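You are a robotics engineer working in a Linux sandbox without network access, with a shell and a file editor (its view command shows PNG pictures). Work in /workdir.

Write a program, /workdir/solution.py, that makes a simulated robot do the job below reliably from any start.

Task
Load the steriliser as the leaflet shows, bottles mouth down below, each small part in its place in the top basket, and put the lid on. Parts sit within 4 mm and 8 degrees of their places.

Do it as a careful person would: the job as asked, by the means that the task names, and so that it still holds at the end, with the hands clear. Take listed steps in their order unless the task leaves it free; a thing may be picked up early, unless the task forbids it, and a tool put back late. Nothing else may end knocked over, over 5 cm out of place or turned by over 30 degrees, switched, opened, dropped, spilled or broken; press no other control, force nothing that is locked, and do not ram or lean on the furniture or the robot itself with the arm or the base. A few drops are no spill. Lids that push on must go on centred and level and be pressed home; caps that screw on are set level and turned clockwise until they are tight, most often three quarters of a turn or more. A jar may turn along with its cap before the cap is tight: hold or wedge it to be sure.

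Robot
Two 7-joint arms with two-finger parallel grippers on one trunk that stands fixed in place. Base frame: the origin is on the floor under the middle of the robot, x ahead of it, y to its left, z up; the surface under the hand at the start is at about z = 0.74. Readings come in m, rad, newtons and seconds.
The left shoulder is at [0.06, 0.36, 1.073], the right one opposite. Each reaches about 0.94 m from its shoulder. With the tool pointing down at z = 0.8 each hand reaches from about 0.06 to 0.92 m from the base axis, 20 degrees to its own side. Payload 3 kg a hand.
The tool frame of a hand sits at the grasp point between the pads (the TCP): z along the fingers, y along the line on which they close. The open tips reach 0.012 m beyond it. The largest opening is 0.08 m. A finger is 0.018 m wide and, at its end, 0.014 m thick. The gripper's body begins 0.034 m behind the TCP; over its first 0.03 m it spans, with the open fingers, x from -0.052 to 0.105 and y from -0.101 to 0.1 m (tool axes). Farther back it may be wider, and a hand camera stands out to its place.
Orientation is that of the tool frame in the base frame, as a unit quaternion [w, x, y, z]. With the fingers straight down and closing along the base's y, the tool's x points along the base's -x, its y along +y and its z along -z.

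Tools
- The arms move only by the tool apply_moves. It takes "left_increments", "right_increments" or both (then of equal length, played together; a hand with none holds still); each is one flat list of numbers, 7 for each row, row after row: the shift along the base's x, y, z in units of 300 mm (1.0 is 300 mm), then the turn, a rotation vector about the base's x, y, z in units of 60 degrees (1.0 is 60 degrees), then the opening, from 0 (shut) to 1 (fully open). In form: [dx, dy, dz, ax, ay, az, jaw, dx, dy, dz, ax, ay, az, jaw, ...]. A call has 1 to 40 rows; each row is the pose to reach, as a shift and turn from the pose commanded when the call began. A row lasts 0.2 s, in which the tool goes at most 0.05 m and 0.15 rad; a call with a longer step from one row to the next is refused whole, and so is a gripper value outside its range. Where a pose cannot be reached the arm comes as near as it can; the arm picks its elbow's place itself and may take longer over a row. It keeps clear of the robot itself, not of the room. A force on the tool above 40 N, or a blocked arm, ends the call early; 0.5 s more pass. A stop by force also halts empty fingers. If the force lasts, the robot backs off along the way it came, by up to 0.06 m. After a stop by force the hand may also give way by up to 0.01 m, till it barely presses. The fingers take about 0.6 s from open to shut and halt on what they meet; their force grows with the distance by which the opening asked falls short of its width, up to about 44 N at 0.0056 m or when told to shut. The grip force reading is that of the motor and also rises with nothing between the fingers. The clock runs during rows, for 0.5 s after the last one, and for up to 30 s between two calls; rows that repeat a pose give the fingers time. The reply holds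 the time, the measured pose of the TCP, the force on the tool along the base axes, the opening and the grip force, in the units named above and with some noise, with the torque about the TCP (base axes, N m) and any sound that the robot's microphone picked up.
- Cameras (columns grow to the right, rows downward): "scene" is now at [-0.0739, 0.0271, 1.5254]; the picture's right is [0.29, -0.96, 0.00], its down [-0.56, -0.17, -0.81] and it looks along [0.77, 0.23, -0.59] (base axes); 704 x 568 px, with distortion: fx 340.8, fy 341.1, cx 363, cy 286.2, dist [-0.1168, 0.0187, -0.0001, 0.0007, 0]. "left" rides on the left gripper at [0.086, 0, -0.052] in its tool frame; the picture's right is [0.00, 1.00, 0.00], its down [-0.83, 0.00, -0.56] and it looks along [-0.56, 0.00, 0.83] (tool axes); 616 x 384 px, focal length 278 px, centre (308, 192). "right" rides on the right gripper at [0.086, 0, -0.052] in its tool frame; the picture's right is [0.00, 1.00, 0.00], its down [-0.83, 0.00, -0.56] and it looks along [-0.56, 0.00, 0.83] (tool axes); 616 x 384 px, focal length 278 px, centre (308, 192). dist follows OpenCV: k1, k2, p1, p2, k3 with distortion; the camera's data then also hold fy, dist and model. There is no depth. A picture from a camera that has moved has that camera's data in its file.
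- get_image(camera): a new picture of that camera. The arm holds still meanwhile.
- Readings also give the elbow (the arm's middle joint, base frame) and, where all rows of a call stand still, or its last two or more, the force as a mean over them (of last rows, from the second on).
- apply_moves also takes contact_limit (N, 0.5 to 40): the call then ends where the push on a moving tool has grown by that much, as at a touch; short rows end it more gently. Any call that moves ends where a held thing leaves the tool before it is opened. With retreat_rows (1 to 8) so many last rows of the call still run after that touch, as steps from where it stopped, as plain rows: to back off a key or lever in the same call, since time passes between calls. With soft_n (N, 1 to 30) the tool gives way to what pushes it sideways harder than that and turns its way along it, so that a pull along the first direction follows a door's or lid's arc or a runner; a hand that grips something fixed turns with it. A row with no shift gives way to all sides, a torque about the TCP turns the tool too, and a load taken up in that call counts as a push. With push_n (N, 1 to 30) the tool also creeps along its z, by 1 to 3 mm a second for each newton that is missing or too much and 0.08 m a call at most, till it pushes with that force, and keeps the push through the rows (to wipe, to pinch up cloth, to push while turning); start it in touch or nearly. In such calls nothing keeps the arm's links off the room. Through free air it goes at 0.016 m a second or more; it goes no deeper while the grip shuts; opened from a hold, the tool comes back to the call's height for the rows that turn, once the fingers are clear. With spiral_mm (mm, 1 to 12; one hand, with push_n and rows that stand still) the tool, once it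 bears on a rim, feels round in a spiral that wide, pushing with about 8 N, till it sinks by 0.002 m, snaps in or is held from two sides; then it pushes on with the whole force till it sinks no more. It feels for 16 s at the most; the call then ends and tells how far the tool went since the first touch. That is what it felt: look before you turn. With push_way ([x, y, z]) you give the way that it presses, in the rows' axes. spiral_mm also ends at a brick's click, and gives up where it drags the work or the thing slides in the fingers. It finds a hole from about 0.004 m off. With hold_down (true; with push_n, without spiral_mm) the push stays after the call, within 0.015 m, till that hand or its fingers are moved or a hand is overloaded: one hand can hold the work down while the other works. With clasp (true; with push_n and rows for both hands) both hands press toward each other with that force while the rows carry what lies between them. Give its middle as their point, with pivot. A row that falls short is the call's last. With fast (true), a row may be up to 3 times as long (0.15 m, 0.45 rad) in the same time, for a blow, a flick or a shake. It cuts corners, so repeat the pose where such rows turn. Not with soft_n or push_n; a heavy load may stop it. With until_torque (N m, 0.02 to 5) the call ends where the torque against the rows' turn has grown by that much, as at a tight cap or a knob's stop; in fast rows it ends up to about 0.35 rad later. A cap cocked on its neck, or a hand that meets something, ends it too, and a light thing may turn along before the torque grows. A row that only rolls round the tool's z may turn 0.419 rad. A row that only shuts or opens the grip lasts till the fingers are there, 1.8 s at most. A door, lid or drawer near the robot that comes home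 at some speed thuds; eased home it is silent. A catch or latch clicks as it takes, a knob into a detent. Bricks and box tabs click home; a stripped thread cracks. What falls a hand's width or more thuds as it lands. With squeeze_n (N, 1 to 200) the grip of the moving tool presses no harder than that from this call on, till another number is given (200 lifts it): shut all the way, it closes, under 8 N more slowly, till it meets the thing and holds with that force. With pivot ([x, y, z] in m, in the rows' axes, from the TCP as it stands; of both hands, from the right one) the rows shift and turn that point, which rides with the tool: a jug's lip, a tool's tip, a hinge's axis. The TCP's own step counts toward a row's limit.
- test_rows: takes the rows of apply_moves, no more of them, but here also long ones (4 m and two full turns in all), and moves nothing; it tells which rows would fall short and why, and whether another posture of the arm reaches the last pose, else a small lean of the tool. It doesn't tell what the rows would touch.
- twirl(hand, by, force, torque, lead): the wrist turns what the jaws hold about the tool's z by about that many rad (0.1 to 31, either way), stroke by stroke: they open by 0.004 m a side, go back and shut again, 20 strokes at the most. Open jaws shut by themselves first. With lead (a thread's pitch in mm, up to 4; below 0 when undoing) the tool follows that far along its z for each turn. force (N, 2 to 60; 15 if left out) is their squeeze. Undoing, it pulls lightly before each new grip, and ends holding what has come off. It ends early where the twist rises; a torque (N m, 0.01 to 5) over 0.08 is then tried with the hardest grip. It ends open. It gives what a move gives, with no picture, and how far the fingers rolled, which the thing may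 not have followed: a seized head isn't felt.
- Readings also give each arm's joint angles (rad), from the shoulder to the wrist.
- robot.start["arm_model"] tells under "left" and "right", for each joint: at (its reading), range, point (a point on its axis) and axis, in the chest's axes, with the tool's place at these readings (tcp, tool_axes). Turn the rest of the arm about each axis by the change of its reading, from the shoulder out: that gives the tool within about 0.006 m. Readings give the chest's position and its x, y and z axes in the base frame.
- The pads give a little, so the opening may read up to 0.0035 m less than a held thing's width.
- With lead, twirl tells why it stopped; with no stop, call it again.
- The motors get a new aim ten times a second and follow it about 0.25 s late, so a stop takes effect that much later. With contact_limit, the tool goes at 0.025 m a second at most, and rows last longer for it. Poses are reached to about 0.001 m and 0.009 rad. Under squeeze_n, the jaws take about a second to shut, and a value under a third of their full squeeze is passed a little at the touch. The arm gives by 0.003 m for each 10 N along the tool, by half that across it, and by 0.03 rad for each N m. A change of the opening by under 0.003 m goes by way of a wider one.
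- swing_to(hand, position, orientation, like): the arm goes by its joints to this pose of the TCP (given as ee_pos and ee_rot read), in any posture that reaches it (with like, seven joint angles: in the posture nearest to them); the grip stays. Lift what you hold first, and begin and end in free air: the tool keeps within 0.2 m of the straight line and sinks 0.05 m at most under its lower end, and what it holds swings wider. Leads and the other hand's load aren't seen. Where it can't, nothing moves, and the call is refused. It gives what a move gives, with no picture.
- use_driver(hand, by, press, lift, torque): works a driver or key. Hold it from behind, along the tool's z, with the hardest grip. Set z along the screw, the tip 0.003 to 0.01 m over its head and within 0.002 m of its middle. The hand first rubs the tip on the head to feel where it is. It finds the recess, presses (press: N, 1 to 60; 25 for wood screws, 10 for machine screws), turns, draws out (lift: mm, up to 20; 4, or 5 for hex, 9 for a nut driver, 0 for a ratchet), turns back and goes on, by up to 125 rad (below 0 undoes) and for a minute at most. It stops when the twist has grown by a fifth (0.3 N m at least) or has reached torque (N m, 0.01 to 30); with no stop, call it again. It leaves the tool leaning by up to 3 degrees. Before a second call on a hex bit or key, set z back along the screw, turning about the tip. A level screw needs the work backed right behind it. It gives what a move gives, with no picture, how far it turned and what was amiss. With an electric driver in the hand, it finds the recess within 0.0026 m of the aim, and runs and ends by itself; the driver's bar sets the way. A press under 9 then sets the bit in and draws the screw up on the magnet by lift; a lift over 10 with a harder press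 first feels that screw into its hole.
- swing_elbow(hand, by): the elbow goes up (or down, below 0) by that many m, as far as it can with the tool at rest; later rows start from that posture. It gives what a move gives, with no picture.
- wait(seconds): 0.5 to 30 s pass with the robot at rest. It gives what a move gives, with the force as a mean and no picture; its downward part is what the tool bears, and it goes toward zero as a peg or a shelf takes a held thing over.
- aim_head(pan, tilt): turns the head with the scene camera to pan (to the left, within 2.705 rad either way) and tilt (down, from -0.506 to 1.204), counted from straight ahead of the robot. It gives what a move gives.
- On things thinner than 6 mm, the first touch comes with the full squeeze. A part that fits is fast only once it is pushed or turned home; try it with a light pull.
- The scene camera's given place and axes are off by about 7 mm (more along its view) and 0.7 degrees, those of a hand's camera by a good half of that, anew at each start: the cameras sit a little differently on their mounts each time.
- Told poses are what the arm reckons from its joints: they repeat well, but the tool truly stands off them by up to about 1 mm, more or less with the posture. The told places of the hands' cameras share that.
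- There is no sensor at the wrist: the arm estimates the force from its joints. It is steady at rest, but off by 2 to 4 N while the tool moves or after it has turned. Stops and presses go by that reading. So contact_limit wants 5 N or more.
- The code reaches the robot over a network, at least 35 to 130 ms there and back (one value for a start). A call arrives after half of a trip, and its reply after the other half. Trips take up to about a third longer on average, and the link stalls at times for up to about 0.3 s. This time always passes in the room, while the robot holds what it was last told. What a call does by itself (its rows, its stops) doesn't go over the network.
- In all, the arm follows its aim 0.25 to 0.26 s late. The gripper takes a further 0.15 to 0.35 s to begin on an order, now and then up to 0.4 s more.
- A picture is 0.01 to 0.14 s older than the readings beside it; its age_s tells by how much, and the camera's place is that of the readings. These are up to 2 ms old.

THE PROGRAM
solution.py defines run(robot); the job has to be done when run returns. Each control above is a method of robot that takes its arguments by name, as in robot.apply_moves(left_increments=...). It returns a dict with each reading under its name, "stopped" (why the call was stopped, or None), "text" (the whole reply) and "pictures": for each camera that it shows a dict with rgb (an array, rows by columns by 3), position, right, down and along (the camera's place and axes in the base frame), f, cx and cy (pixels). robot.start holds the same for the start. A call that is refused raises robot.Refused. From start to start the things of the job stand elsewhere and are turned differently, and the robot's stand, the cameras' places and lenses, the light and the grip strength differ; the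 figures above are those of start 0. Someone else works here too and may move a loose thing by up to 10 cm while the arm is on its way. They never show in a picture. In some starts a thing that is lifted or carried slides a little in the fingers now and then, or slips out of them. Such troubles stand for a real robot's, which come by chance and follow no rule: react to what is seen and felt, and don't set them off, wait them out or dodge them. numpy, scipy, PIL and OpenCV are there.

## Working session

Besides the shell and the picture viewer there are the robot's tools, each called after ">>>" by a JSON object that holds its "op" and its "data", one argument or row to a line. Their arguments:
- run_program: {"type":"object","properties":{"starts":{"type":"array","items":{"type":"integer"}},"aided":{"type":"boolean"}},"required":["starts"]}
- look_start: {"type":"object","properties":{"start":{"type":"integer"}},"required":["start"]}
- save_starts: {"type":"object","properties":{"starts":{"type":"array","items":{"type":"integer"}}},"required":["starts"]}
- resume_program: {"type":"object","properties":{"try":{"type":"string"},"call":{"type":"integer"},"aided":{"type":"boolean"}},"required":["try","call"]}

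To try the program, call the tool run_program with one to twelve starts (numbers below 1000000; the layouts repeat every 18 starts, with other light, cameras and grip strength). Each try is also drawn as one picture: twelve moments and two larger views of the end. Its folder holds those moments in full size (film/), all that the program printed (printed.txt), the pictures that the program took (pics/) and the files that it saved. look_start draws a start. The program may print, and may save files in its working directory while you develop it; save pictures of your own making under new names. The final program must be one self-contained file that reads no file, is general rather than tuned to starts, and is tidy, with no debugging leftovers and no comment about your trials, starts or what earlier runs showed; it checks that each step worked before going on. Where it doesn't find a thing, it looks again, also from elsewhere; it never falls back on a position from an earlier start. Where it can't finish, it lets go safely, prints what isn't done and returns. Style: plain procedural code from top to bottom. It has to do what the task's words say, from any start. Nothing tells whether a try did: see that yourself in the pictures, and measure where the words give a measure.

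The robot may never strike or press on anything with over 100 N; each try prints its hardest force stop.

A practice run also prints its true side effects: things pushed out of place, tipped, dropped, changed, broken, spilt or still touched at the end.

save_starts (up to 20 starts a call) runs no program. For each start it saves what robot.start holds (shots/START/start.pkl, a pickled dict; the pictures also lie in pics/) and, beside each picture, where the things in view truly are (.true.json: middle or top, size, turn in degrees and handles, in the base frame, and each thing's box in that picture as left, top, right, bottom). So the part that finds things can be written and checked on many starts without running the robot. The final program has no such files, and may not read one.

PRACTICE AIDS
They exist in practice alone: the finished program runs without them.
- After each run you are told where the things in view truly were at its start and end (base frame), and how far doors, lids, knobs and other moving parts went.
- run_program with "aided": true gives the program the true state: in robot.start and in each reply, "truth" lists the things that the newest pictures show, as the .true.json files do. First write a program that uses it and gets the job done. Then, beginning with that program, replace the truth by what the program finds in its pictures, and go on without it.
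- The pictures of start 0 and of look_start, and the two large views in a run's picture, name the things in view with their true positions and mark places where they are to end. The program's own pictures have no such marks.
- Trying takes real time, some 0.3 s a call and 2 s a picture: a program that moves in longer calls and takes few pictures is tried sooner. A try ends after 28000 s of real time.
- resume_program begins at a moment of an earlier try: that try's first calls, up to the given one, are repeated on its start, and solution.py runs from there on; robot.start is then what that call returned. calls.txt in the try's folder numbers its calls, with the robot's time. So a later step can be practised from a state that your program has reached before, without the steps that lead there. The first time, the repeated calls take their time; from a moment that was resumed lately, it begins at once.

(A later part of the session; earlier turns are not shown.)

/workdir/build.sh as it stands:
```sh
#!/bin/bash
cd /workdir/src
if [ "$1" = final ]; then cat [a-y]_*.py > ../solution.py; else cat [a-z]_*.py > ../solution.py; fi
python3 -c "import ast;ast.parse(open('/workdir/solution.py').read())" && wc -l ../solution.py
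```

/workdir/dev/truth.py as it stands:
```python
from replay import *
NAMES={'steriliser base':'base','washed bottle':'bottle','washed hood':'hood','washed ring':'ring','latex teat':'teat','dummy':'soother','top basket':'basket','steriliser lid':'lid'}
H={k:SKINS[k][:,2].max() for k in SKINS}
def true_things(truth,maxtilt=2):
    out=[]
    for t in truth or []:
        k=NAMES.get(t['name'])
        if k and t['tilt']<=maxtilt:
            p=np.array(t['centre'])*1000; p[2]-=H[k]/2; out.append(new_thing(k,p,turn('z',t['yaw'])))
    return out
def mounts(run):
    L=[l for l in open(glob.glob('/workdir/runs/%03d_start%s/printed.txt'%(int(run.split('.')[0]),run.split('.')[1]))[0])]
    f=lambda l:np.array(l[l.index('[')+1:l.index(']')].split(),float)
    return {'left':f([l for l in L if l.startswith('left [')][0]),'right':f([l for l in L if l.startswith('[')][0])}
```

```bash
cd /workdir/dev && python3 odd.py 24; for d in ../runs/024_*; do echo $d; grep -A12 "^lid" $d/printed.txt | cut -c1-170 | grep -v "^ *$"; done
```

```text
== 024_start103
bottle right [ 866. -304.  744.] lean 0 [-72. -40.] cost 25 tip 75+0 yaw 40 tilt -15 w 48 cpu 0.3
   track1 bottle 0.47 UNSEEN [0. 0. 0.] [0. 0. 0.]
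   track1 bottle 0.46 UNSEEN [0. 0. 0.] [0. 0. 0.]
   track1 bottle 0.48 UNSEEN [0. 0. 0.] [0. 0. 0.]
Looking again: a bottle does not show on its seat
bottle right [ 864. -160.  744.] lean 0 [ 72. -40.] cost 33 tip 75+0 yaw 0 tilt -15 w 48 cpu 0.2
   track1 bottle 0.56 [-0.4  0.1  0.8] [ 0.  -0.1 -0. ]
hood right [ 803. -378.  744.] lean 0 [104.  56.] cost 44 tip 10+4 yaw 140 tilt 0 w 41 cpu 0.5
   in hand hood 0.55 [ 0.1  0.1 -0.1] [ 0.5 -1.  -0. ]
calls 274 time [651.0] cpu 71
  TRUE bo 1.3/0/0 1.0/0/0 0.2/0/0 1.5/0/0 | ba ? | ri 1.3/1/0 1.7/1/0 2.2/1/0 2.3/1/0 | te 0.5/1/0 1.3/1/0 2.3/1/0 1.0/1/0 | so ? 2.0/1/0/y0 | ho 1.7/0/0 1.2/0/0 0.6/0/0 0.6/0/0 | li ?
== 024_start104
calls 258 time [598.1] cpu 72
  TRUE bo 1.3/0/0 0.9/0/0 1.5/0/0 0.7/0/0 | ba ? | ri 1.7/1/0 0.3/1/0 1.7/1/0 1.4/1/0 | te 2.5/1/0 ? 1.0/1/0 0.7/1/0 | so ? ? | ho 3.1/0/0 2.2/0/0 1.6/0/0 1.4/0/0 | li ?
== 024_start200
ring right [ 730. -375.  744.] lean 0 [-52.   0.] cost 55 tip 2.5+4 yaw 50 tilt -15 w 42 cpu 0.6
   track1 ring 0.04 UNSEEN [0. 0. 0.] [0. 0. 0.]
   track1 ring 0.04 UNSEEN [0. 0. 0.] [0. 0. 0.]
   track1 ring 0.05 UNSEEN [0. 0. 0.] [0. 0. 0.]
Looking again: a ring does not show on its seat
teat right [ 665. -159.  744.] lean 0 [-52. -56.] cost 38 tip 4.5+2 yaw 160 tilt 10 w 23 cpu 1.2
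   in hand teat 0.82 [-0.7  0.2  4.1] [0.2 0.9 0. ]
hood right [ 794. -230.  744.] lean 0 [104.  56.] cost 46 tip 10+5 yaw 180 tilt 0 w 41 cpu 0.4
   track1 hood 0.04 UNSEEN [0. 0. 0.] [0. 0. 0.]
Looking again: a hood is no longer where it was
   track3 hood 0.02 UNSEEN [0. 0. 0.] [0. 0. 0.]
FIND hood found 0.91 [ 833.6 -200.2  744.6] lean 1 head -90 cpu 3
LOOK [('ri', '3.0', '0.5', '0.4')]
LOOK [('ri', '2.7', '0.3', '1.3')]
lid left [915. 512. 740.] lean 0 [0. 0.] cost 99 tip 42+0 yaw -170 tilt 35 w 34 cpu 0.2
   track1 lid 0.57 [-0.2 -1.6  0.9] [ 0.  -0.2  0.5]
LOOK [('li', '2.2', '2.8', '1.1'), ('ri', '2.7', '0.3', '1.2')]
LOOK [('ri', '2.7', '0.3', '1.4')]
calls 306 time [738.3] cpu 85
  TRUE bo 1.3/0/0 1.7/0/0 0.9/0/0 1.0/0/0 | ba ? | ri 1.9/1/0 1.2/1/0 2.9/1/0 !3.7/1/0 | te 2.1/1/0 ? 1.8/1/0 1.1/1/0 | so ? ? | ho 2.2/0/0 2.3/0/0 2.7/0/0 2.3/0/0 | li ?
== 024_start202
calls 257 time [616.5] cpu 73
  TRUE bo 0.5/0/0 0.9/0/0 0.9/0/0 1.7/0/0 | ba ? | ri 1.2/1/0 1.8/1/0 0.6/1/0 0.6/1/0 | te 1.9/1/0 ? 0.7/1/0 1.2/1/0 | so ? ? | ho 1.9/0/0 2.2/0/0 0.1/0/0 0.2/0/0 | li ?
== 024_start216
bottle right [ 828. -113.  744.] lean 0 [ 72. -40.] cost 18 tip 75+0 yaw 20 tilt -10 w 48 cpu 0.3
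   in hand bottle 0.56 [-0.4 -0.2 -0.9] [ 0. -0. -0.]
   track1 bottle 0.45 UNSEEN [0. 0. 0.] [0. 0. 0.]
   track1 bottle 0.50 [-0.3  0.2  0.4] [-0.  0.  0.]
calls 263 time [611.8] cpu 72
  TRUE bo 0.2/0/0 0.3/0/0 1.2/0/0 0.8/0/0 | ba ? | ri 1.0/1/0 0.4/1/0 0.7/1/0 1.7/1/0 | te 0.7/1/0 0.3/1/0 0.9/1/0 ? | so ? ? | ho 0.7/0/0 1.2/0/0 0.2/0/0 1.6/0/0 | li ?
== 024_start5
calls 259 time [631.5] cpu 72
  TRUE bo 1.3/0/0 1.2/0/0 0.3/0/0 0.7/0/0 | ba ? | ri 0.9/1/0 1.3/1/0 2.4/1/0 0.7/1/0 | te ? 1.7/1/0 0.6/1/0 1.2/1/0 | so ? ? | ho 1.5/0/0 1.4/0/0 0.6/0/0 0.5/0/0 | li ?
../runs/024_start103
lid left [935. 516. 740.] lean 0 [0. 0.] cost 110 tip 42+0 yaw -160 tilt 40 w 34 cpu 0.2
   track1 lid 0.83 [ 0.5  0.8 -0.1] [0.1 0.1 0.1]
   in hand lid 0.84 [-4.   0.6  3.8] [ 1.1  0.6 -0.6]
   track1 basket 0.84 [ 0.1 -0.   0.2] [ 0.1 -0.   0.1]
   let go [-0.6 -1.2 -0.7] drop 0 yaw -167 tilt 39
   track1 lid 0.75 [-0.7 -0.3 -0.6] [0.1 0.  0.1]
   track3 lid 0.81 [-0.3  0.6 -0.1] [-0.2  0.  -0.1]
LOOK [651.  98. 860.] cpu 1 ba 0.9/0.3/0.1 li 0.7/-0.8/0.1 bo 0.9/-0.9/1.0 bo 0.8/-1.7/0.4 bo 0.9/-0.8/0.4 bo 1.8/-1.3/1.7 ri 1.2/0.1/0.6 ri 0.2/0.2/0.8 ri 0.9/0.4/1.2 ri
The steriliser is loaded and its lid is on.
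calls 274 time [651.0] cpu 71
../runs/024_start104
lid left [911. 446. 740.] lean 0 [0. 0.] cost 67 tip 42+0 yaw -170 tilt 35 w 34 cpu 0.2
   track1 lid 0.74 [-0.7  0.3  0.1] [-0. -0. -0.]
   in hand lid 0.79 [-0.3  0.5 -0. ] [-0.2  0.  -0.2]
   track1 basket 0.74 [-0.6  0.  -0.2] [-0.2  0.1 -0. ]
   let go [-0.7 -0.4 -1.1] drop 0 yaw -159 tilt 35
   track1 lid 0.72 [-0.6 -0.2 -0.7] [-0.1 -0.1 -0.2]
   track3 lid 0.78 [0.  0.1 0.6] [-0.  -0.   0.1]
LOOK [638.  29. 860.] cpu 1 ba 0.7/0.4/0.3 li 0.8/-0.0/0.1 bo 1.5/0.1/0.2 bo 0.7/-0.5/0.8 bo 1.5/-0.7/0.4 bo 0.5/-0.3/0.8 ri 0.9/0.0/0.8 ri 0.8/0.0/0.9 ri 0.3/0.1/0.6 ri 
The steriliser is loaded and its lid is on.
calls 258 time [598.1] cpu 72
../runs/024_start200
lid left [915. 512. 740.] lean 0 [0. 0.] cost 99 tip 42+0 yaw -170 tilt 35 w 34 cpu 0.2
   track1 lid 0.74 [-0.3  0.3  0. ] [0.  0.1 0. ]
   in hand lid 0.75 [0.4 0.6 0.8] [-0.6  0.3 -0. ]
   track1 basket 0.74 [-0.1 -0.4 -0. ] [0.1 0.1 0.1]
   in hand lid 0.75 [-0.1  1.5 -0.5] [-1.2 -0.  -0.6]
   track1 basket 0.73 [0.  0.1 0.3] [ 0.1  0.  -0. ]
   let go [-0.2 -1.1  2.4] drop 0 yaw -193 tilt 35
   track1 lid 0.57 [-0.2 -1.6  0.9] [ 0.  -0.2  0.5]
   track3 lid 0.74 [-0.5 -0.8  2. ] [-0.8 -0.6 -0.4]
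LOOK [680. 121. 860.] cpu 1 ba 0.9/0.3/0.1 li 2.2/2.8/1.1 bo 0.6/-0.9/0.2 bo 1.6/-1.2/1.2 bo 0.4/-0.1/0.3 bo 1.4/-0.5/0.5 ri 0.4/0.1/1.5 ri 1.3/-0.0/0.6 ri 0.5/0.3/1.1 ri
lid left [681. 118. 917.] lean 1 [0. 0.] cost 19 tip 42+3 yaw 50 tilt 0 w 34 cpu 0.3
   track1 lid 0.64 [-1.1  0.1  0.1] [ 0.  -0.2 -0.3]
   in hand lid 0.67 [-0.5 -0.   0.7] [ 0.4  1.1 -0.5]
   track1 basket 0.73 [-0.9  0.5 -0.4] [-0.1 -0.2 -0. ]
   let go [ 0.1  0.1 -0.8] drop 0 yaw 50 tilt -1
   track1 lid 0.61 [-0.6 -1.1 -0.4] [-0.  -0.2 -0. ]
   track3 lid 0.76 [ 0.6 -0.4  0.9] [-0.2  0.3 -0.1]
LOOK [680. 121. 860.] cpu 1 ba 0.7/-0.1/0.1 li 1.5/0.5/0.3 bo 0.6/-0.9/0.2 bo 1.6/-1.2/1.2 bo 0.4/-0.1/0.3 bo 1.4/-0.5/0.5 ri 0.4/0.1/1.6 ri 1.2/-0.0/0.8 ri 0.5/0.3/1.3 r
The steriliser is loaded and its lid is on.
calls 306 time [738.3] cpu 85
../runs/024_start202
lid left [889. 495. 740.] lean 0 [0. 0.] cost 66 tip 42+0 yaw -120 tilt 45 w 34 cpu 0.3
   track1 lid 0.83 [-0.6 -0.3 -0. ] [ 0.1 -0.1 -0.1]
   in hand lid 0.70 [-0.8 -0.9  0.8] [0.2 0.3 0. ]
   track1 basket 0.83 [-0.8  0.1 -0.5] [-0.  -0.2 -0. ]
   let go [-1.1 -0.7 -1.3] drop 0 yaw -138 tilt 45
   track1 lid 0.66 [-0.5  0.6  0.2] [-0.2  0.   0.1]
   track3 lid 0.79 [ 0.7  0.2 -0.1] [ 0.3 -0.1 -0.3]
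LOOK [634.  20. 860.] cpu 1 ba 1.6/0.2/0.1 li 0.9/0.1/0.1 bo 0.8/0.3/0.8 bo 0.7/0.2/0.1 bo 0.1/0.3/0.4 bo 1.4/-0.3/0.7 ri 0.7/0.2/0.1 ri 0.4/0.3/0.1 ri 1.3/0.1/0.5 ri 0.8
The steriliser is loaded and its lid is on.
calls 257 time [616.5] cpu 73
../runs/024_start216
lid left [903. 546. 740.] lean 0 [0. 0.] cost 63 tip 42+0 yaw -160 tilt 35 w 34 cpu 0.3
   track1 lid 0.75 [-0.   0.1 -0. ] [0.1 0.1 0.2]
   in hand lid 0.75 [ 0.4 -0.3  0.4] [-0.2  0.  -0.1]
   track1 basket 0.76 [0.2 0.1 0.1] [-0.  0.  0.]
   let go [ 0.2 -0.6 -0.3] drop 0 yaw -137 tilt 35
   track1 lid 0.69 [-0.7 -0.3 -0.8] [0.  0.1 0.1]
   track3 lid 0.77 [-0.3 -0.1  0.3] [-0.   0.  -0.1]
LOOK [606. 108. 860.] cpu 1 ba 0.4/0.4/0.1 li 0.6/-0.5/0.1 bo 0.7/0.0/0.3 bo 0.4/-0.1/0.9 bo 0.8/-0.4/0.3 bo 0.6/-0.2/0.3 ri 0.8/0.1/0.8 ri 0.9/-0.0/0.5 ri 0.7/-0.0/0.2 r
The steriliser is loaded and its lid is on.
calls 263 time [611.8] cpu 72
../runs/024_start5
lid left [924. 510. 740.] lean 0 [0. 0.] cost 81 tip 42+0 yaw -150 tilt 40 w 34 cpu 0.2
   track1 lid 0.83 [-0.2  0.5 -0.2] [0.  0.1 0.1]
   in hand lid 0.80 [ 0.2 -0.3 -0.1] [-0.3  0.1  0.1]
   track1 basket 0.85 [ 0.  -0.1  0.1] [ 0.  -0.1  0. ]
   let go [-0.1 -0.2 -0.7] drop 0 yaw -149 tilt 40
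   track1 lid 0.70 [-0.5  0.1 -0.3] [-0.1  0.2  0.2]
   track3 lid 0.77 [-0.   0.1  0.2] [ 0.1 -0.1 -0. ]
LOOK [660.  76. 860.] cpu 1 ba 0.7/0.3/0.1 li 0.4/-0.2/0.1 bo 0.6/-0.0/0.2 bo 0.9/0.2/0.2 bo 0.5/0.1/0.6 bo 0.5/-0.1/0.2 ri 1.2/0.2/1.4 ri 0.6/0.2/1.0 ri 0.3/0.2/0.5 ri 1
The steriliser is loaded and its lid is on.
calls 259 time [631.5] cpu 72
```

```bash
cd /workdir/runs/024_start200 && grep -v "^ *$" printed.txt | cut -c1-230 | sed -n 1,140p
```

```text
FIND mat found 0.64 [ 726.1 -269.3  740. ] lean 0 head -90 cpu 2
FIND base found 0.70 [680.7 117.1 740. ] lean 0 head -107 cpu 5
FIND basket found 0.70 [660.7 493.7 740. ] lean 0 head -96 cpu 9
FIND lid found 0.71 [912.3 511.1 740. ] lean 0 head -84 cpu 3
left [ -0.96  -0.49 -10.99  -0.07   0.13  -0.19]
[ 2.63  1.18 -2.77 -0.27  0.07 -0.44]
survey cpu 31 [('mat', [730.9, -266.6, 740.0], -90), ('base', [681.0, 123.1, 740.0], -107), ('basket', [658.7, 495.6, 740.0], -96), ('lid', [915.5, 512.3, 740.0], -84), ('leaflet', [838.0, 122.2, 743.0], -90)]
bottle right [ 858. -374.  744.] lean 0 [-72.  40.] cost 67 tip 75+1 yaw 40 tilt -30 w 48 cpu 0.4
   track1 bottle 0.81 [-0.5  0.2  0.4] [-0.1 -0.   0. ]
   in hand bottle 0.73 [-0.2  0.3  0.8] [ 0.  0. -0.]
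   let go [-0.  -0.1  5.8] drop 6 yaw 43 tilt -30
   track1 bottle 0.65 [ 0.1 -0.4  0.6] [ 0. -0. -0.]
bottle right [ 858. -302.  744.] lean 0 [-72. -40.] cost 44 tip 75+0 yaw 130 tilt 20 w 48 cpu 0.3
   track1 bottle 0.90 [0.1 0.2 0.8] [-0.1 -0.1 -0. ]
   in hand bottle 0.69 [-0.6  0.4 -0.3] [-0.3 -0.6 -0.1]
   track1 base 0.76 [-0.2 -0.7  0. ] [ 0.  0. -0.]
   let go [-0.4  0.   5.6] drop 5 yaw 193 tilt 21
   track1 bottle 0.82 [0.8 0.3 0.8] [-0.1 -0.2  0. ]
bottle right [ 858. -230.  744.] lean 0 [72. 40.] cost 23 tip 75+0 yaw 140 tilt 15 w 48 cpu 0.2
   track1 bottle 0.83 [-0.2  0.3  0.6] [-0.1 -0.1 -0. ]
   in hand bottle 0.86 [-0.9  0.1 -0. ] [ 0.  -0.5  0. ]
   track1 base 0.87 [-0.6  0.1  0. ] [0. 0. 0.]
   let go [ 0.  -0.2 -0.2] drop 0 yaw 143 tilt 15
   track1 bottle 0.85 [ 0.  -0.   0.7] [-0.1 -0.  -0. ]
bottle right [ 857. -158.  744.] lean 0 [ 72. -40.] cost 21 tip 75+0 yaw 180 tilt 15 w 48 cpu 0.2
   track1 bottle 0.89 [0.1 0.2 0.6] [-0.1 -0.1  0. ]
   in hand bottle 0.76 [-0.8 -0.  -0.1] [ 0.2 -0.7  0. ]
   track1 base 0.83 [-0.3 -0.3  0. ] [0. 0. 0.]
   let go [-0.3  0.1 -0.2] drop 0 yaw 163 tilt 15
   track1 bottle 0.85 [ 0.1 -0.4  0.8] [-0.1  0.1 -0. ]
   track3 base 0.89 [ 0.3 -0.8  0. ] [ 0.   0.  -0.2]
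   track3 bottle 0.71 [-0.2 -0.7 -1.7] [-0.1  0.1 -0. ]
   track3 bottle 0.70 [ 1.9 -0.1 -1.8] [-0.1 -1.1 -0. ]
   track3 bottle 0.70 [ 0.1 -0.6 -0.8] [ 0.1 -0.3  0. ]
   track3 bottle 0.78 [ 0.1 -0.8 -1.3] [ 0.6 -0.2 -0. ]
LOOK [680. 122. 860.] cpu 1 bo 0.6/-0.9/0.2 bo 1.6/-1.2/1.2 bo 0.4/-0.1/0.3 bo 1.4/-0.5/0.5
basket left [659. 496. 740.] lean 0 [0. 0.] cost 1 tip 34+0 yaw 50 tilt 0 w 21 cpu 0.3
   track1 basket 0.80 [-0.7  1.1 -0.5] [-0.1 -0.1 -0.1]
   in hand basket 0.72 [-0.1  0.2 -0.1] [ 0.2 -0.   0.1]
   let go [ 0.3 -0.4  0.8] drop 0 yaw 39 tilt 0
   track1 basket 0.81 [0.  0.1 0.1] [-0.1 -0.1  0.1]
   track3 basket 0.82 [ 0.6 -0.8 -0.1] [0. 0. 0.]
LOOK [680. 121. 860.] cpu 1 ba 0.5/0.1/0.1 bo 0.6/-0.9/0.2 bo 1.6/-1.2/1.2 bo 0.4/-0.1/0.3 bo 1.4/-0.5/0.5
ring right [ 730. -375.  744.] lean 0 [-52.   0.] cost 55 tip 2.5+4 yaw 50 tilt -15 w 42 cpu 0.6
   track1 ring 0.84 [-0.3  0.9  0.4] [-0.  0. -0.]
   in hand ring 0.87 [ 0.5 -0.1 -0.2] [ 0.   0.3 -0. ]
   track1 basket 0.78 [0.1 1.9 0.9] [0.1 0.1 0.2]
   let go [-0.3  0.   0.1] drop 0 yaw 73 tilt -15
   track1 ring 0.04 UNSEEN [0. 0. 0.] [0. 0. 0.]
   track1 ring 0.04 UNSEEN [0. 0. 0.] [0. 0. 0.]
   track1 ring 0.05 UNSEEN [0. 0. 0.] [0. 0. 0.]
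Looking again: a ring does not show on its seat
   track3 basket 0.80 [-0.4 -1.8 -0.7] [-0.2 -0.1 -0.2]
   track3 ring 0.81 [0.2 0.5 0. ] [-0.3 -1.   0. ]
LOOK [696. 172. 840.] cpu 1 ba 0.3/0.2/0.1 bo 0.6/-0.9/0.2 bo 1.6/-1.2/1.2 bo 0.4/-0.1/0.3 bo 1.4/-0.5/0.5 ri 0.4/0.0/1.2
ring right [ 730. -231.  744.] lean 0 [ 0. 56.] cost 45 tip 2.5+0 yaw -20 tilt -15 w 42 cpu 0.4
   track1 ring 0.84 [-0.4  0.7  0.7] [-0.1 -0.  -0. ]
   in hand ring 0.83 [-0.3  0.2  0.3] [-0.4  0.5  0.1]
   track1 basket 0.79 [0.5 1.6 0.7] [ 0.1 -0.   0.1]
   let go [ 0.   0.  -0.4] drop 0 yaw 13 tilt -15
   track1 ring 0.76 [2.1 3.  0.5] [-0.  -0.1 -0. ]
ring right [ 730. -303.  744.] lean 0 [  0. -56.] cost 10 tip 2.5+0 yaw 10 tilt 0 w 42 cpu 0.4
   track1 ring 0.81 [-0.5  0.6  0.9] [ 0.  -0.1 -0. ]
   in hand ring 0.80 [ 0.2 -0.2 -0.1] [-0.2 -0.9  0. ]
   track1 basket 0.84 [0.3 0.1 0. ] [ 0. -0.  0.]
   let go [ 0.   0.  -0.3] drop 0 yaw 13 tilt 1
   track1 ring 0.86 [1.  0.3 0.2] [ 0.  -0.1 -0. ]
ring right [ 730. -158.  744.] lean 0 [52.  0.] cost 14 tip 2.5+4 yaw 50 tilt 0 w 42 cpu 0.2
   track1 ring 0.83 [-0.8  0.2  0.6] [ 0.1 -0.  -0. ]
   in hand ring 0.78 [ 0.  -0.3 -0.6] [ 0.3 -1.1  0. ]
   track1 basket 0.82 [-0.2  0.1 -0.1] [0.  0.1 0. ]
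   let go [ 0.1  0.6 -0.3] drop 0 yaw 53 tilt 1
   track1 ring 0.79 [0.2 0.7 0.3] [ 0.1 -0.1  0. ]
teat right [ 666. -375.  744.] lean 0 [-52.  56.] cost 103 tip 22+0 yaw 60 tilt 40 w 11 cpu 1.5
   track1 teat 0.77 [0.2 0.5 0.4] [ 0. -0. -0.]
   in hand teat 0.70 [-0.4  0.   0.7] [0.1 0.6 0.1]
   track1 basket 0.79 [-0.6 -0.3  0.2] [-0.2  0.1 -0.1]
   let go [-0.4  0.6  0.2] drop 1 yaw 173 tilt 39
   track1 teat 0.72 [ 0.1 -0.3  0.4] [ 0.  0. -0.]
teat right [ 665. -159.  744.] lean 0 [-52. -56.] cost 38 tip 4.5+2 yaw 160 tilt 10 w 23 cpu 1.2
   track1 teat 0.78 [-0.1  0.3 -0.2] [-0.1  0.1 -0. ]
   in hand teat 0.82 [-0.7  0.2  4.1] [0.2 0.9 0. ]
   track1 basket 0.75 [ 0.4 -0.5  0.1] [-0.1 -0.1  0. ]
   let go [-0.   0.4 -0.1] drop 0 yaw 213 tilt 9
   track1 teat 0.74 [-0.  -0.1  0.3] [-0.1 -0.2 -0. ]
teat right [ 665. -231.  744.] lean 0 [52. 56.] cost 27 tip 4.5+1 yaw 180 tilt 5 w 23 cpu 0.8
   track1 teat 0.80 [-0.3  0.3  0.2] [-0.1 -0.1  0. ]
   in hand teat 0.63 [ 1.  -0.2  0.3] [0.2 0.9 0. ]
   track1 basket 0.79 [ 0.1  0.7 -0.3] [0. 0. 0.]
   let go [-0.1  0.1  4.7] drop 5 yaw 203 tilt 4
   track1 teat 0.71 [-0.4 -0.6 -0. ] [-0.1 -0.1  0. ]
teat right [ 666. -303.  744.] lean 0 [ 52. -56.] cost 15 tip 4.5+0 yaw 170 tilt 0 w 23 cpu 0.7
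   track1 teat 0.85 [-0.   0.3 -0.3] [-0.1  0.  -0. ]
   in hand teat 0.73 [ 1.4  0.4 -1.2] [0.6 0.4 0. ]
   track1 basket 0.82 [ 0.1 -0.5  0.3] [ 0.  -0.1 -0.2]
   let go [-0.2  0.5 -0.3] drop 0 yaw 203 tilt -0
   track1 teat 0.78 [-0.2  0.1  0.6] [-0.1 -0.1 -0. ]
soother right [ 601. -231.  744.] lean 0 [-104.    0.] cost 60 tip 31.5+0 yaw 50 tilt 35 w 17 cpu 0.4
   track1 soother 0.76 [0.5 0.4 0.5] [-0.1 -0.  -0. ]
   in hand soother 0.78 [-0.5 -0.1  1.1] [-0.1 -0.  -0. ]
   track1 basket 0.82 [-0.5 -0.2  0. ] [-0.1 -0.   0.2]
   let go [-0.3  0.  -0.7] drop 0 yaw 213 tilt 35
   track1 soother 0.85 [0.9 0.2 0.6] [ 0.1 -0.1 -0. ]
soother right [ 601. -159.  744.] lean 0 [104.   0.] cost 3 tip 31.5+0 yaw 190 tilt 0 w 17 cpu 0.3
   track1 soother 0.74 [-0.2  0.   0.5] [0.  0.1 0. ]
   in hand soother 0.71 [ 0.4  0.3 -1.1] [-0.4 -0.6 -0. ]
   track1 basket 0.78 [ 0.2  0.8 -0.4] [ 0. -0.  0.]
   let go [-0.3  0.6 -0.4] drop 0 yaw 173 tilt 1
   track1 soother 0.79 [-0.3  0.4 -0.5] [ 0. -0. -0.]
hood right [ 794. -375.  744.] lean 0 [-104.   56.] cost 153 tip 10+9 yaw 70 tilt -40 w 41 cpu 0.6
   track1 hood 0.89 [-0.3  0.3  0.9] [ 0.1  0.  -0. ]
   in hand hood 0.85 [-0.6  0.2  0.6] [ 0.1 -0.8 -0.1]
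   let go [-0.5  0.3 10.6] drop 11 yaw 23 tilt -39
   track1 hood 0.83 [0.2 0.  1. ] [ 0.  -0.1 -0. ]
hood right [ 794. -158.  744.] lean 0 [-104.  -56.] cost 78 tip 10+4 yaw 150 tilt 25 w 41 cpu 0.5
   track1 hood 0.93 [-0.6  0.5  0.5] [-0.1 -0.1  0. ]
   in hand hood 0.79 [-0.  -0.1  0.3] [0.2 0.9 0.1]
   track1 basket 0.78 [-0.1 -0.5  0.5] [-0.2  0.  -0. ]
   let go [-0.2  0.  13.6] drop 14 yaw 213 tilt 24
   track1 hood 0.83 [ 0.3 -0.3  0.7] [-0.1 -0.2 -0. ]
hood right [ 794. -230.  744.] lean 0 [104.  56.] cost 46 tip 10+5 yaw 180 tilt 0 w 41 cpu 0.4
   track1 hood 0.04 UNSEEN [0. 0. 0.] [0. 0. 0.]
Looking again: a hood is no longer where it was
   track3 mat 0.94 [-0.4 -0.7  0. ] [ 0.   0.  -0.1]
   track3 hood 0.93 [0.3 1.  0.3] [-0.1 -0.   0. ]
   track3 hood 0.02 UNSEEN [0. 0. 0.] [0. 0. 0.]
FIND hood found 0.91 [ 833.6 -200.2  744.6] lean 1 head -90 cpu 3
LOOK [ 794. -230.  744.] cpu 3 ba 1.0/1.2/0.3 bo 0.6/-0.9/0.2 bo 1.6/-1.2/1.2 bo 0.4/-0.1/0.3 bo 1.4/-0.5/0.5 ri 0.4/0.0/1.3 ri 1.4/0.2/0.3 ri 0.7/0.3/0.3 ri 3.0/0.5/0.4 te 0.8/0.4/0.2 te 0.8/0.6/0.3 te 0.2/0.3/0.3 te 0.4/-0.0/0.3
hood right [ 794. -302.  744.] lean 0 [104.  56.] cost 46 tip 10+5 yaw 10 tilt 0 w 41 cpu 0.3
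   track1 hood 0.95 [-0.1  0.6  0.7] [-0.   0.1 -0. ]
   in hand hood 0.78 [0.  0.2 0.1] [-0.2 -0.9  0. ]
   track1 basket 0.80 [ 0.6  0.7 -0.3] [0.2 0.  0.1]
   let go [-0.1 -0.2 12.7] drop 13 yaw 13 tilt 1
   track1 hood 0.92 [-0.  -0.3 -0.1] [ 0.  0. -0.]
hood right [ 834. -200.  745.] lean 1 [104. -56.] cost 72 tip 10+10 yaw 0 tilt -10 w 41 cpu 0.3
   track1 hood 0.95 [-0.4  0.7  0.9] [ 0.2  0.  -0. ]
   in hand hood 0.80 [0.6 0.  0.3] [-0.1 -1.4  0. ]
   track1 basket 0.81 [-0.1  0.1  0.1] [ 0.2 -0.1  0.1]
   let go [-0.4  0.5  7.9] drop 8 yaw 13 tilt -9
   track1 hood 0.93 [ 0.6 -0.4  0.9] [-0.   0.1  0. ]
```

View /workdir/runs/024_start200/film.png

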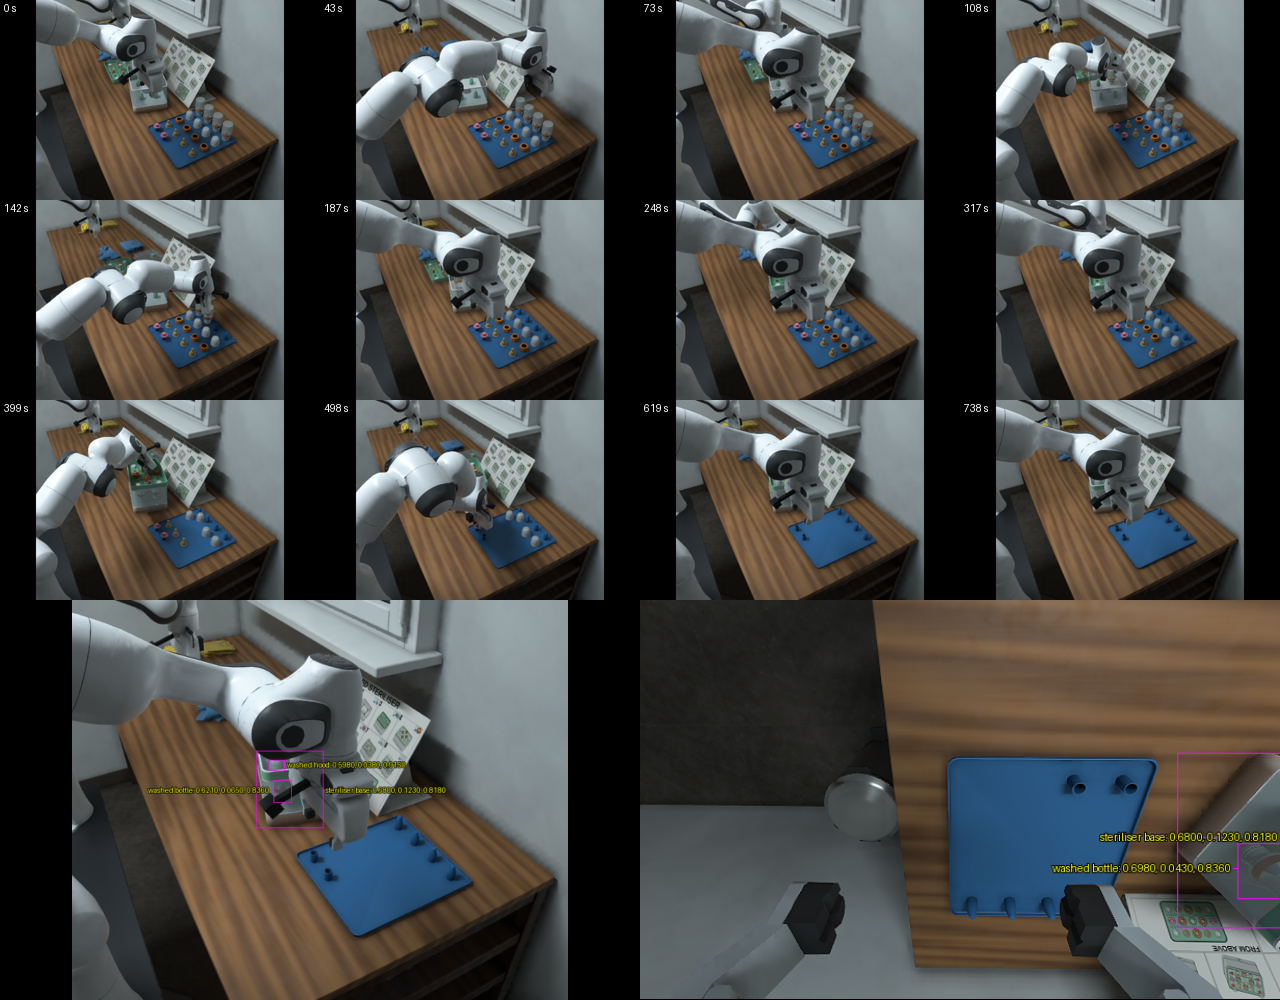

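```bash
cd /workdir/runs/024_start200 && ls pics | wc -l && ls pics | sed -n 28,52p | tr '\n' ' '; cat ../../dev/mont.py; cat ../../dev/replay.py | head -50
```

```text
202
036_right.png 042_right.json 042_right.png 047_right.json 047_right.png 050_right.json 050_right.png 055_right.json 055_right.png 060_right.json 060_right.png 062_right.json 062_right.png 067_right.json 067_right.png 072_right.json 072_right.png 074_right.json 074_right.png 079_right.json 079_right.png 084_right.json 084_right.png 090_left.json 090_left.png import sys
from PIL import Image, ImageDraw
def mont(files,out,cols=2,scale=1.5,rot=True,label=True):
    ims=[Image.open(f).convert('RGB') for f in files]
    if rot: ims=[i.rotate(180) for i in ims]
    w,h=ims[0].size; w=int(w*scale);h=int(h*scale)
    rows=(len(ims)+cols-1)//cols
    M=Image.new('RGB',(w*cols,h*rows))
    for k,i in enumerate(ims):
        i=i.resize((w,h),Image.LANCZOS)
        if label: ImageDraw.Draw(i).text((3,3),files[k].split('/')[-1],fill=(255,255,0))
        M.paste(i,((k%cols)*w,(k//cols)*h))
    M.save(out)
if __name__=='__main__':
    mont(sys.argv[4:],sys.argv[1],int(sys.argv[2]),float(sys.argv[3]))
from mod import *
class End(Exception): pass
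def getlog(run):
    run,_,st=str(run).partition('.'); d=glob.glob(f'/workdir/runs/{int(run):03d}_start{st or "*"}')[0]; return pickle.load(open(d+'/log.pkl','rb'))
def unpack(r):
    r=dict(r)
    if r.get('pictures'): r['pictures']={c:{**p,'rgb':cv2.imdecode(p['rgb'],1)} for c,p in r['pictures'].items()}
    return r
class Player:
    Refused=KeyError
    def __init__(s,run,stop=None): s.start,s.log=getlog(run); s.i=0; s.stop=stop or len(s.log); s.last=None
    def __getattr__(s,name):
        def call(**kw):
            if s.i>=s.stop or s.log[s.i][0]!=name: raise End(f'{s.i} {name}')
            s.i+=1; s.last=unpack(s.log[s.i-1][2]); return s.last
        return call
def pictures_of(run,job=None):
    """all pictures of a run with call number and truth"""
    pl=Player(run); job=job or begin(pl); out=[]
    for n,(name,kw,r) in enumerate(pl.log):
        if 'left_ee_pos' in r: take_readings(job,r)
        if name=='get_image':
            h=kw['camera']; out.append((n+1,h,r,job.tool[h],job.width[h]))
    def get(k):
        n,h,r,tool,w=out[k]; p=aim(job,new_picture(job,h,unpack(r)['pictures'][h],tool,w)); p.truth=r.get('truth'); p.n=n; return p
    return job,out,get
def play(run,stop=None,hook=None):
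    pl=Player(run,stop); J=[]; b=built.begin; ph=built.photograph
    def begin2(r): J.append(b(r)); J[0].shots=[]; return J[0]
    def photo(job,hand):
        if hook and job.shots: hook(job,job.shots[-1])
        p=ph(job,hand); p.truth=pl.last.get('truth'); p.n=pl.i; job.shots.append(p); return p
    built.begin=begin2; built.photograph=photo
    try: built.run(pl)
    except End as e: print('end of log',e)
    except Exception: import traceback; traceback.print_exc()
    built.begin=b; built.photograph=ph
    return J[0]
```

```bash
cd /workdir/runs/024_start200 && ls pics/*.png | sed -n 30,45p | tr '\n' ' '; echo; ls pics/*.png | tail -16 | tr '\n' ' '
```

```text
pics/102_left.png pics/107_left.png pics/111_left.png pics/113_left.png pics/115_left.png pics/119_right.png pics/123_right.png pics/128_right.png pics/132_right.png pics/136_right.png pics/141_left.png pics/143_left.png pics/146_left.png pics/149_right.png pics/154_right.png pics/158_right.png 
pics/302_left.png pics/304_left.png pics/306_left.png pics/309_left.png pics/314_left.png pics/319_left.png pics/323_left.png pics/325_left.png pics/328_left.png pics/330_left.png pics/332_left.png pics/336_left.png pics/340_left.png pics/343_left.png pics/346_left.png pics/348_left.png 
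```

```bash
cd /workdir/runs/024_start200 && python3 ../../dev/mont.py /tmp/a.png 2 1.2 pics/123_right.png pics/128_right.png pics/136_right.png pics/154_right.png pics/158_right.png pics/141_left.png
```

```text
(no output)
```

View /tmp/a.png

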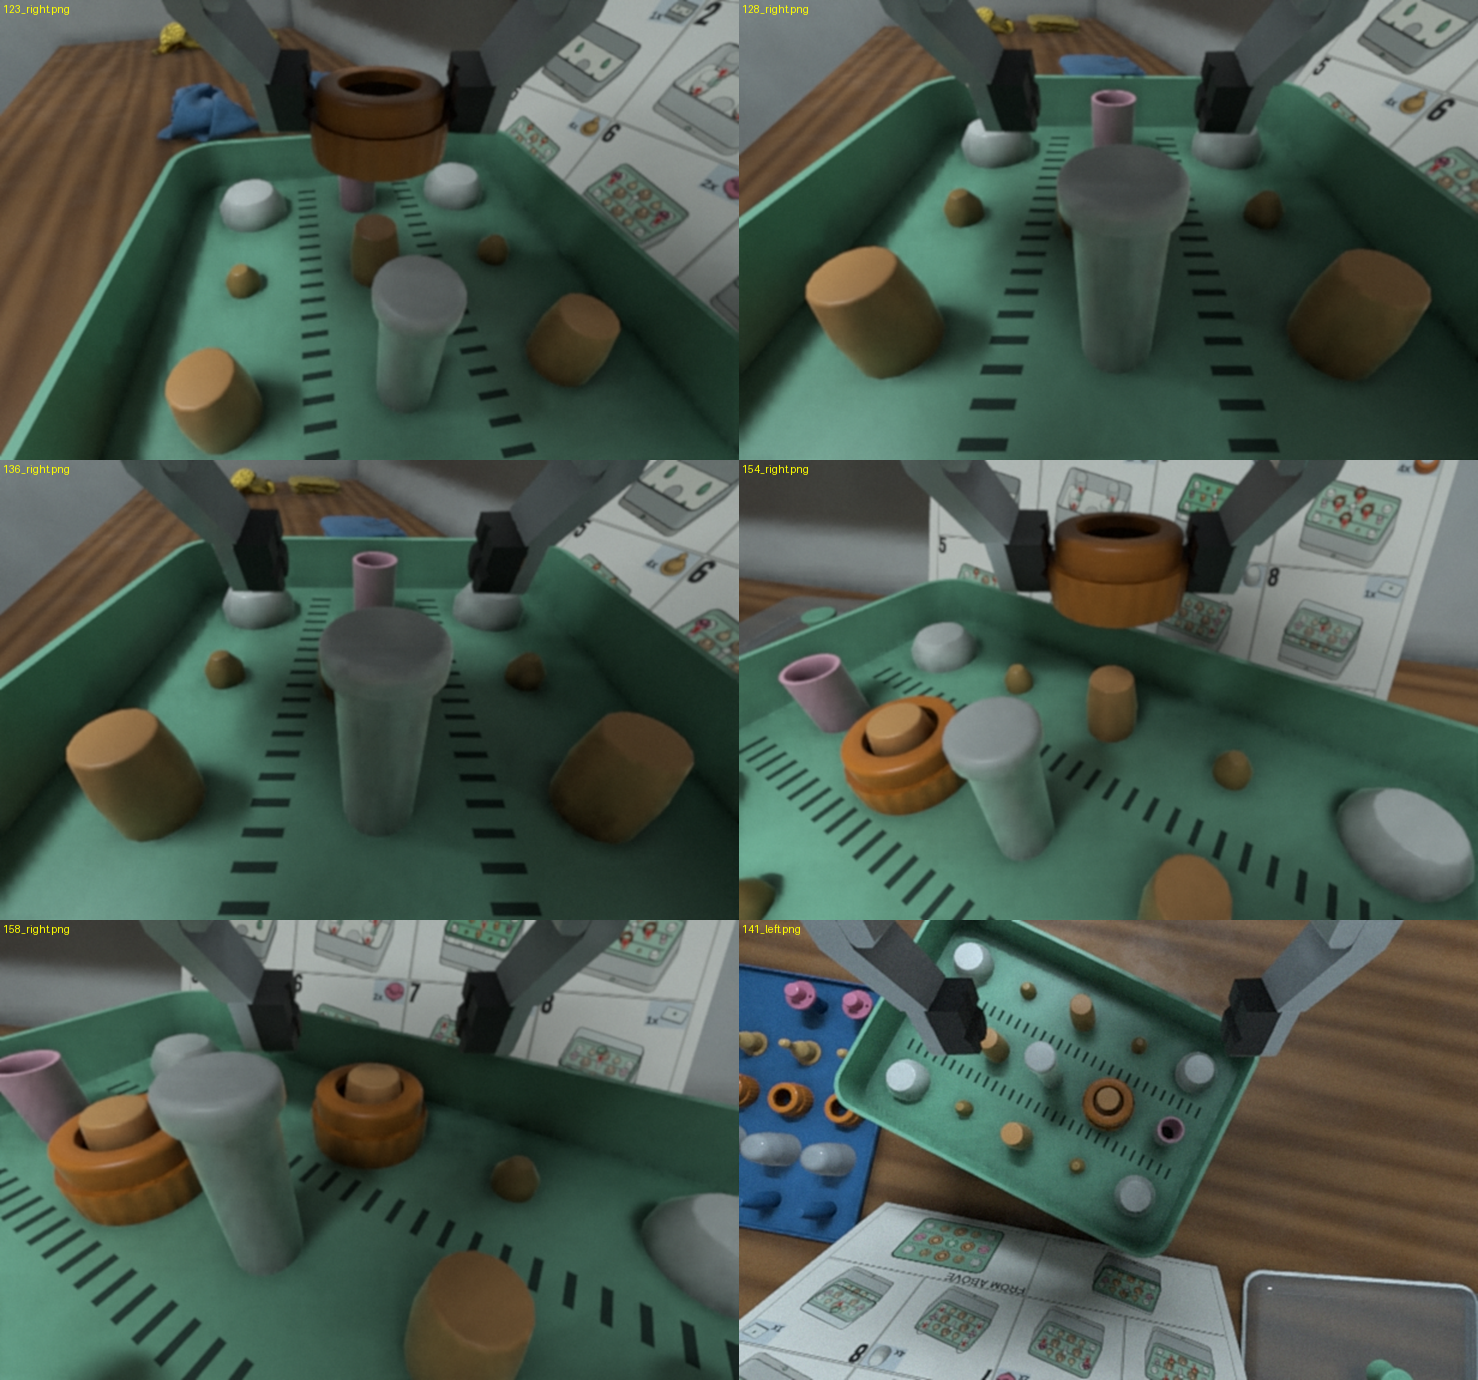

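```bash
cd /workdir && ./build.sh final && awk 'length>120' solution.py | wc -l && grep -n "print(" solution.py && python3 -m pyflakes solution.py 2>/dev/null; cp solution.py backup/final_v2.py && rm -rf backup/src_v2 && cp -r src backup/src_v2 && ls runs | sed 's/.*start//' | sort -n | uniq | tr '\n' ' '
```

```text
1477 ../solution.py
0
1425:                print('Looking again:', upset)
1443:            print('Looking again:', upset)
1470:        print('The steriliser is loaded and its lid is on.')
1473:        print(f'Stopped, as {reason}. Not in place:', ', '.join(missing))
0 1 2 3 4 5 6 7 8 9 10 11 13 17 30 32 33 34 100 101 102 103 104 105 110 111 112 113 114 115 116 117 118 119 120 121 122 123 124 125 127 128 137 141 200 201 202 203 204 205 206 207 208 209 210 211 212 213 214 215 216 217 5414 5415 5416 5417 5418 5419 
```

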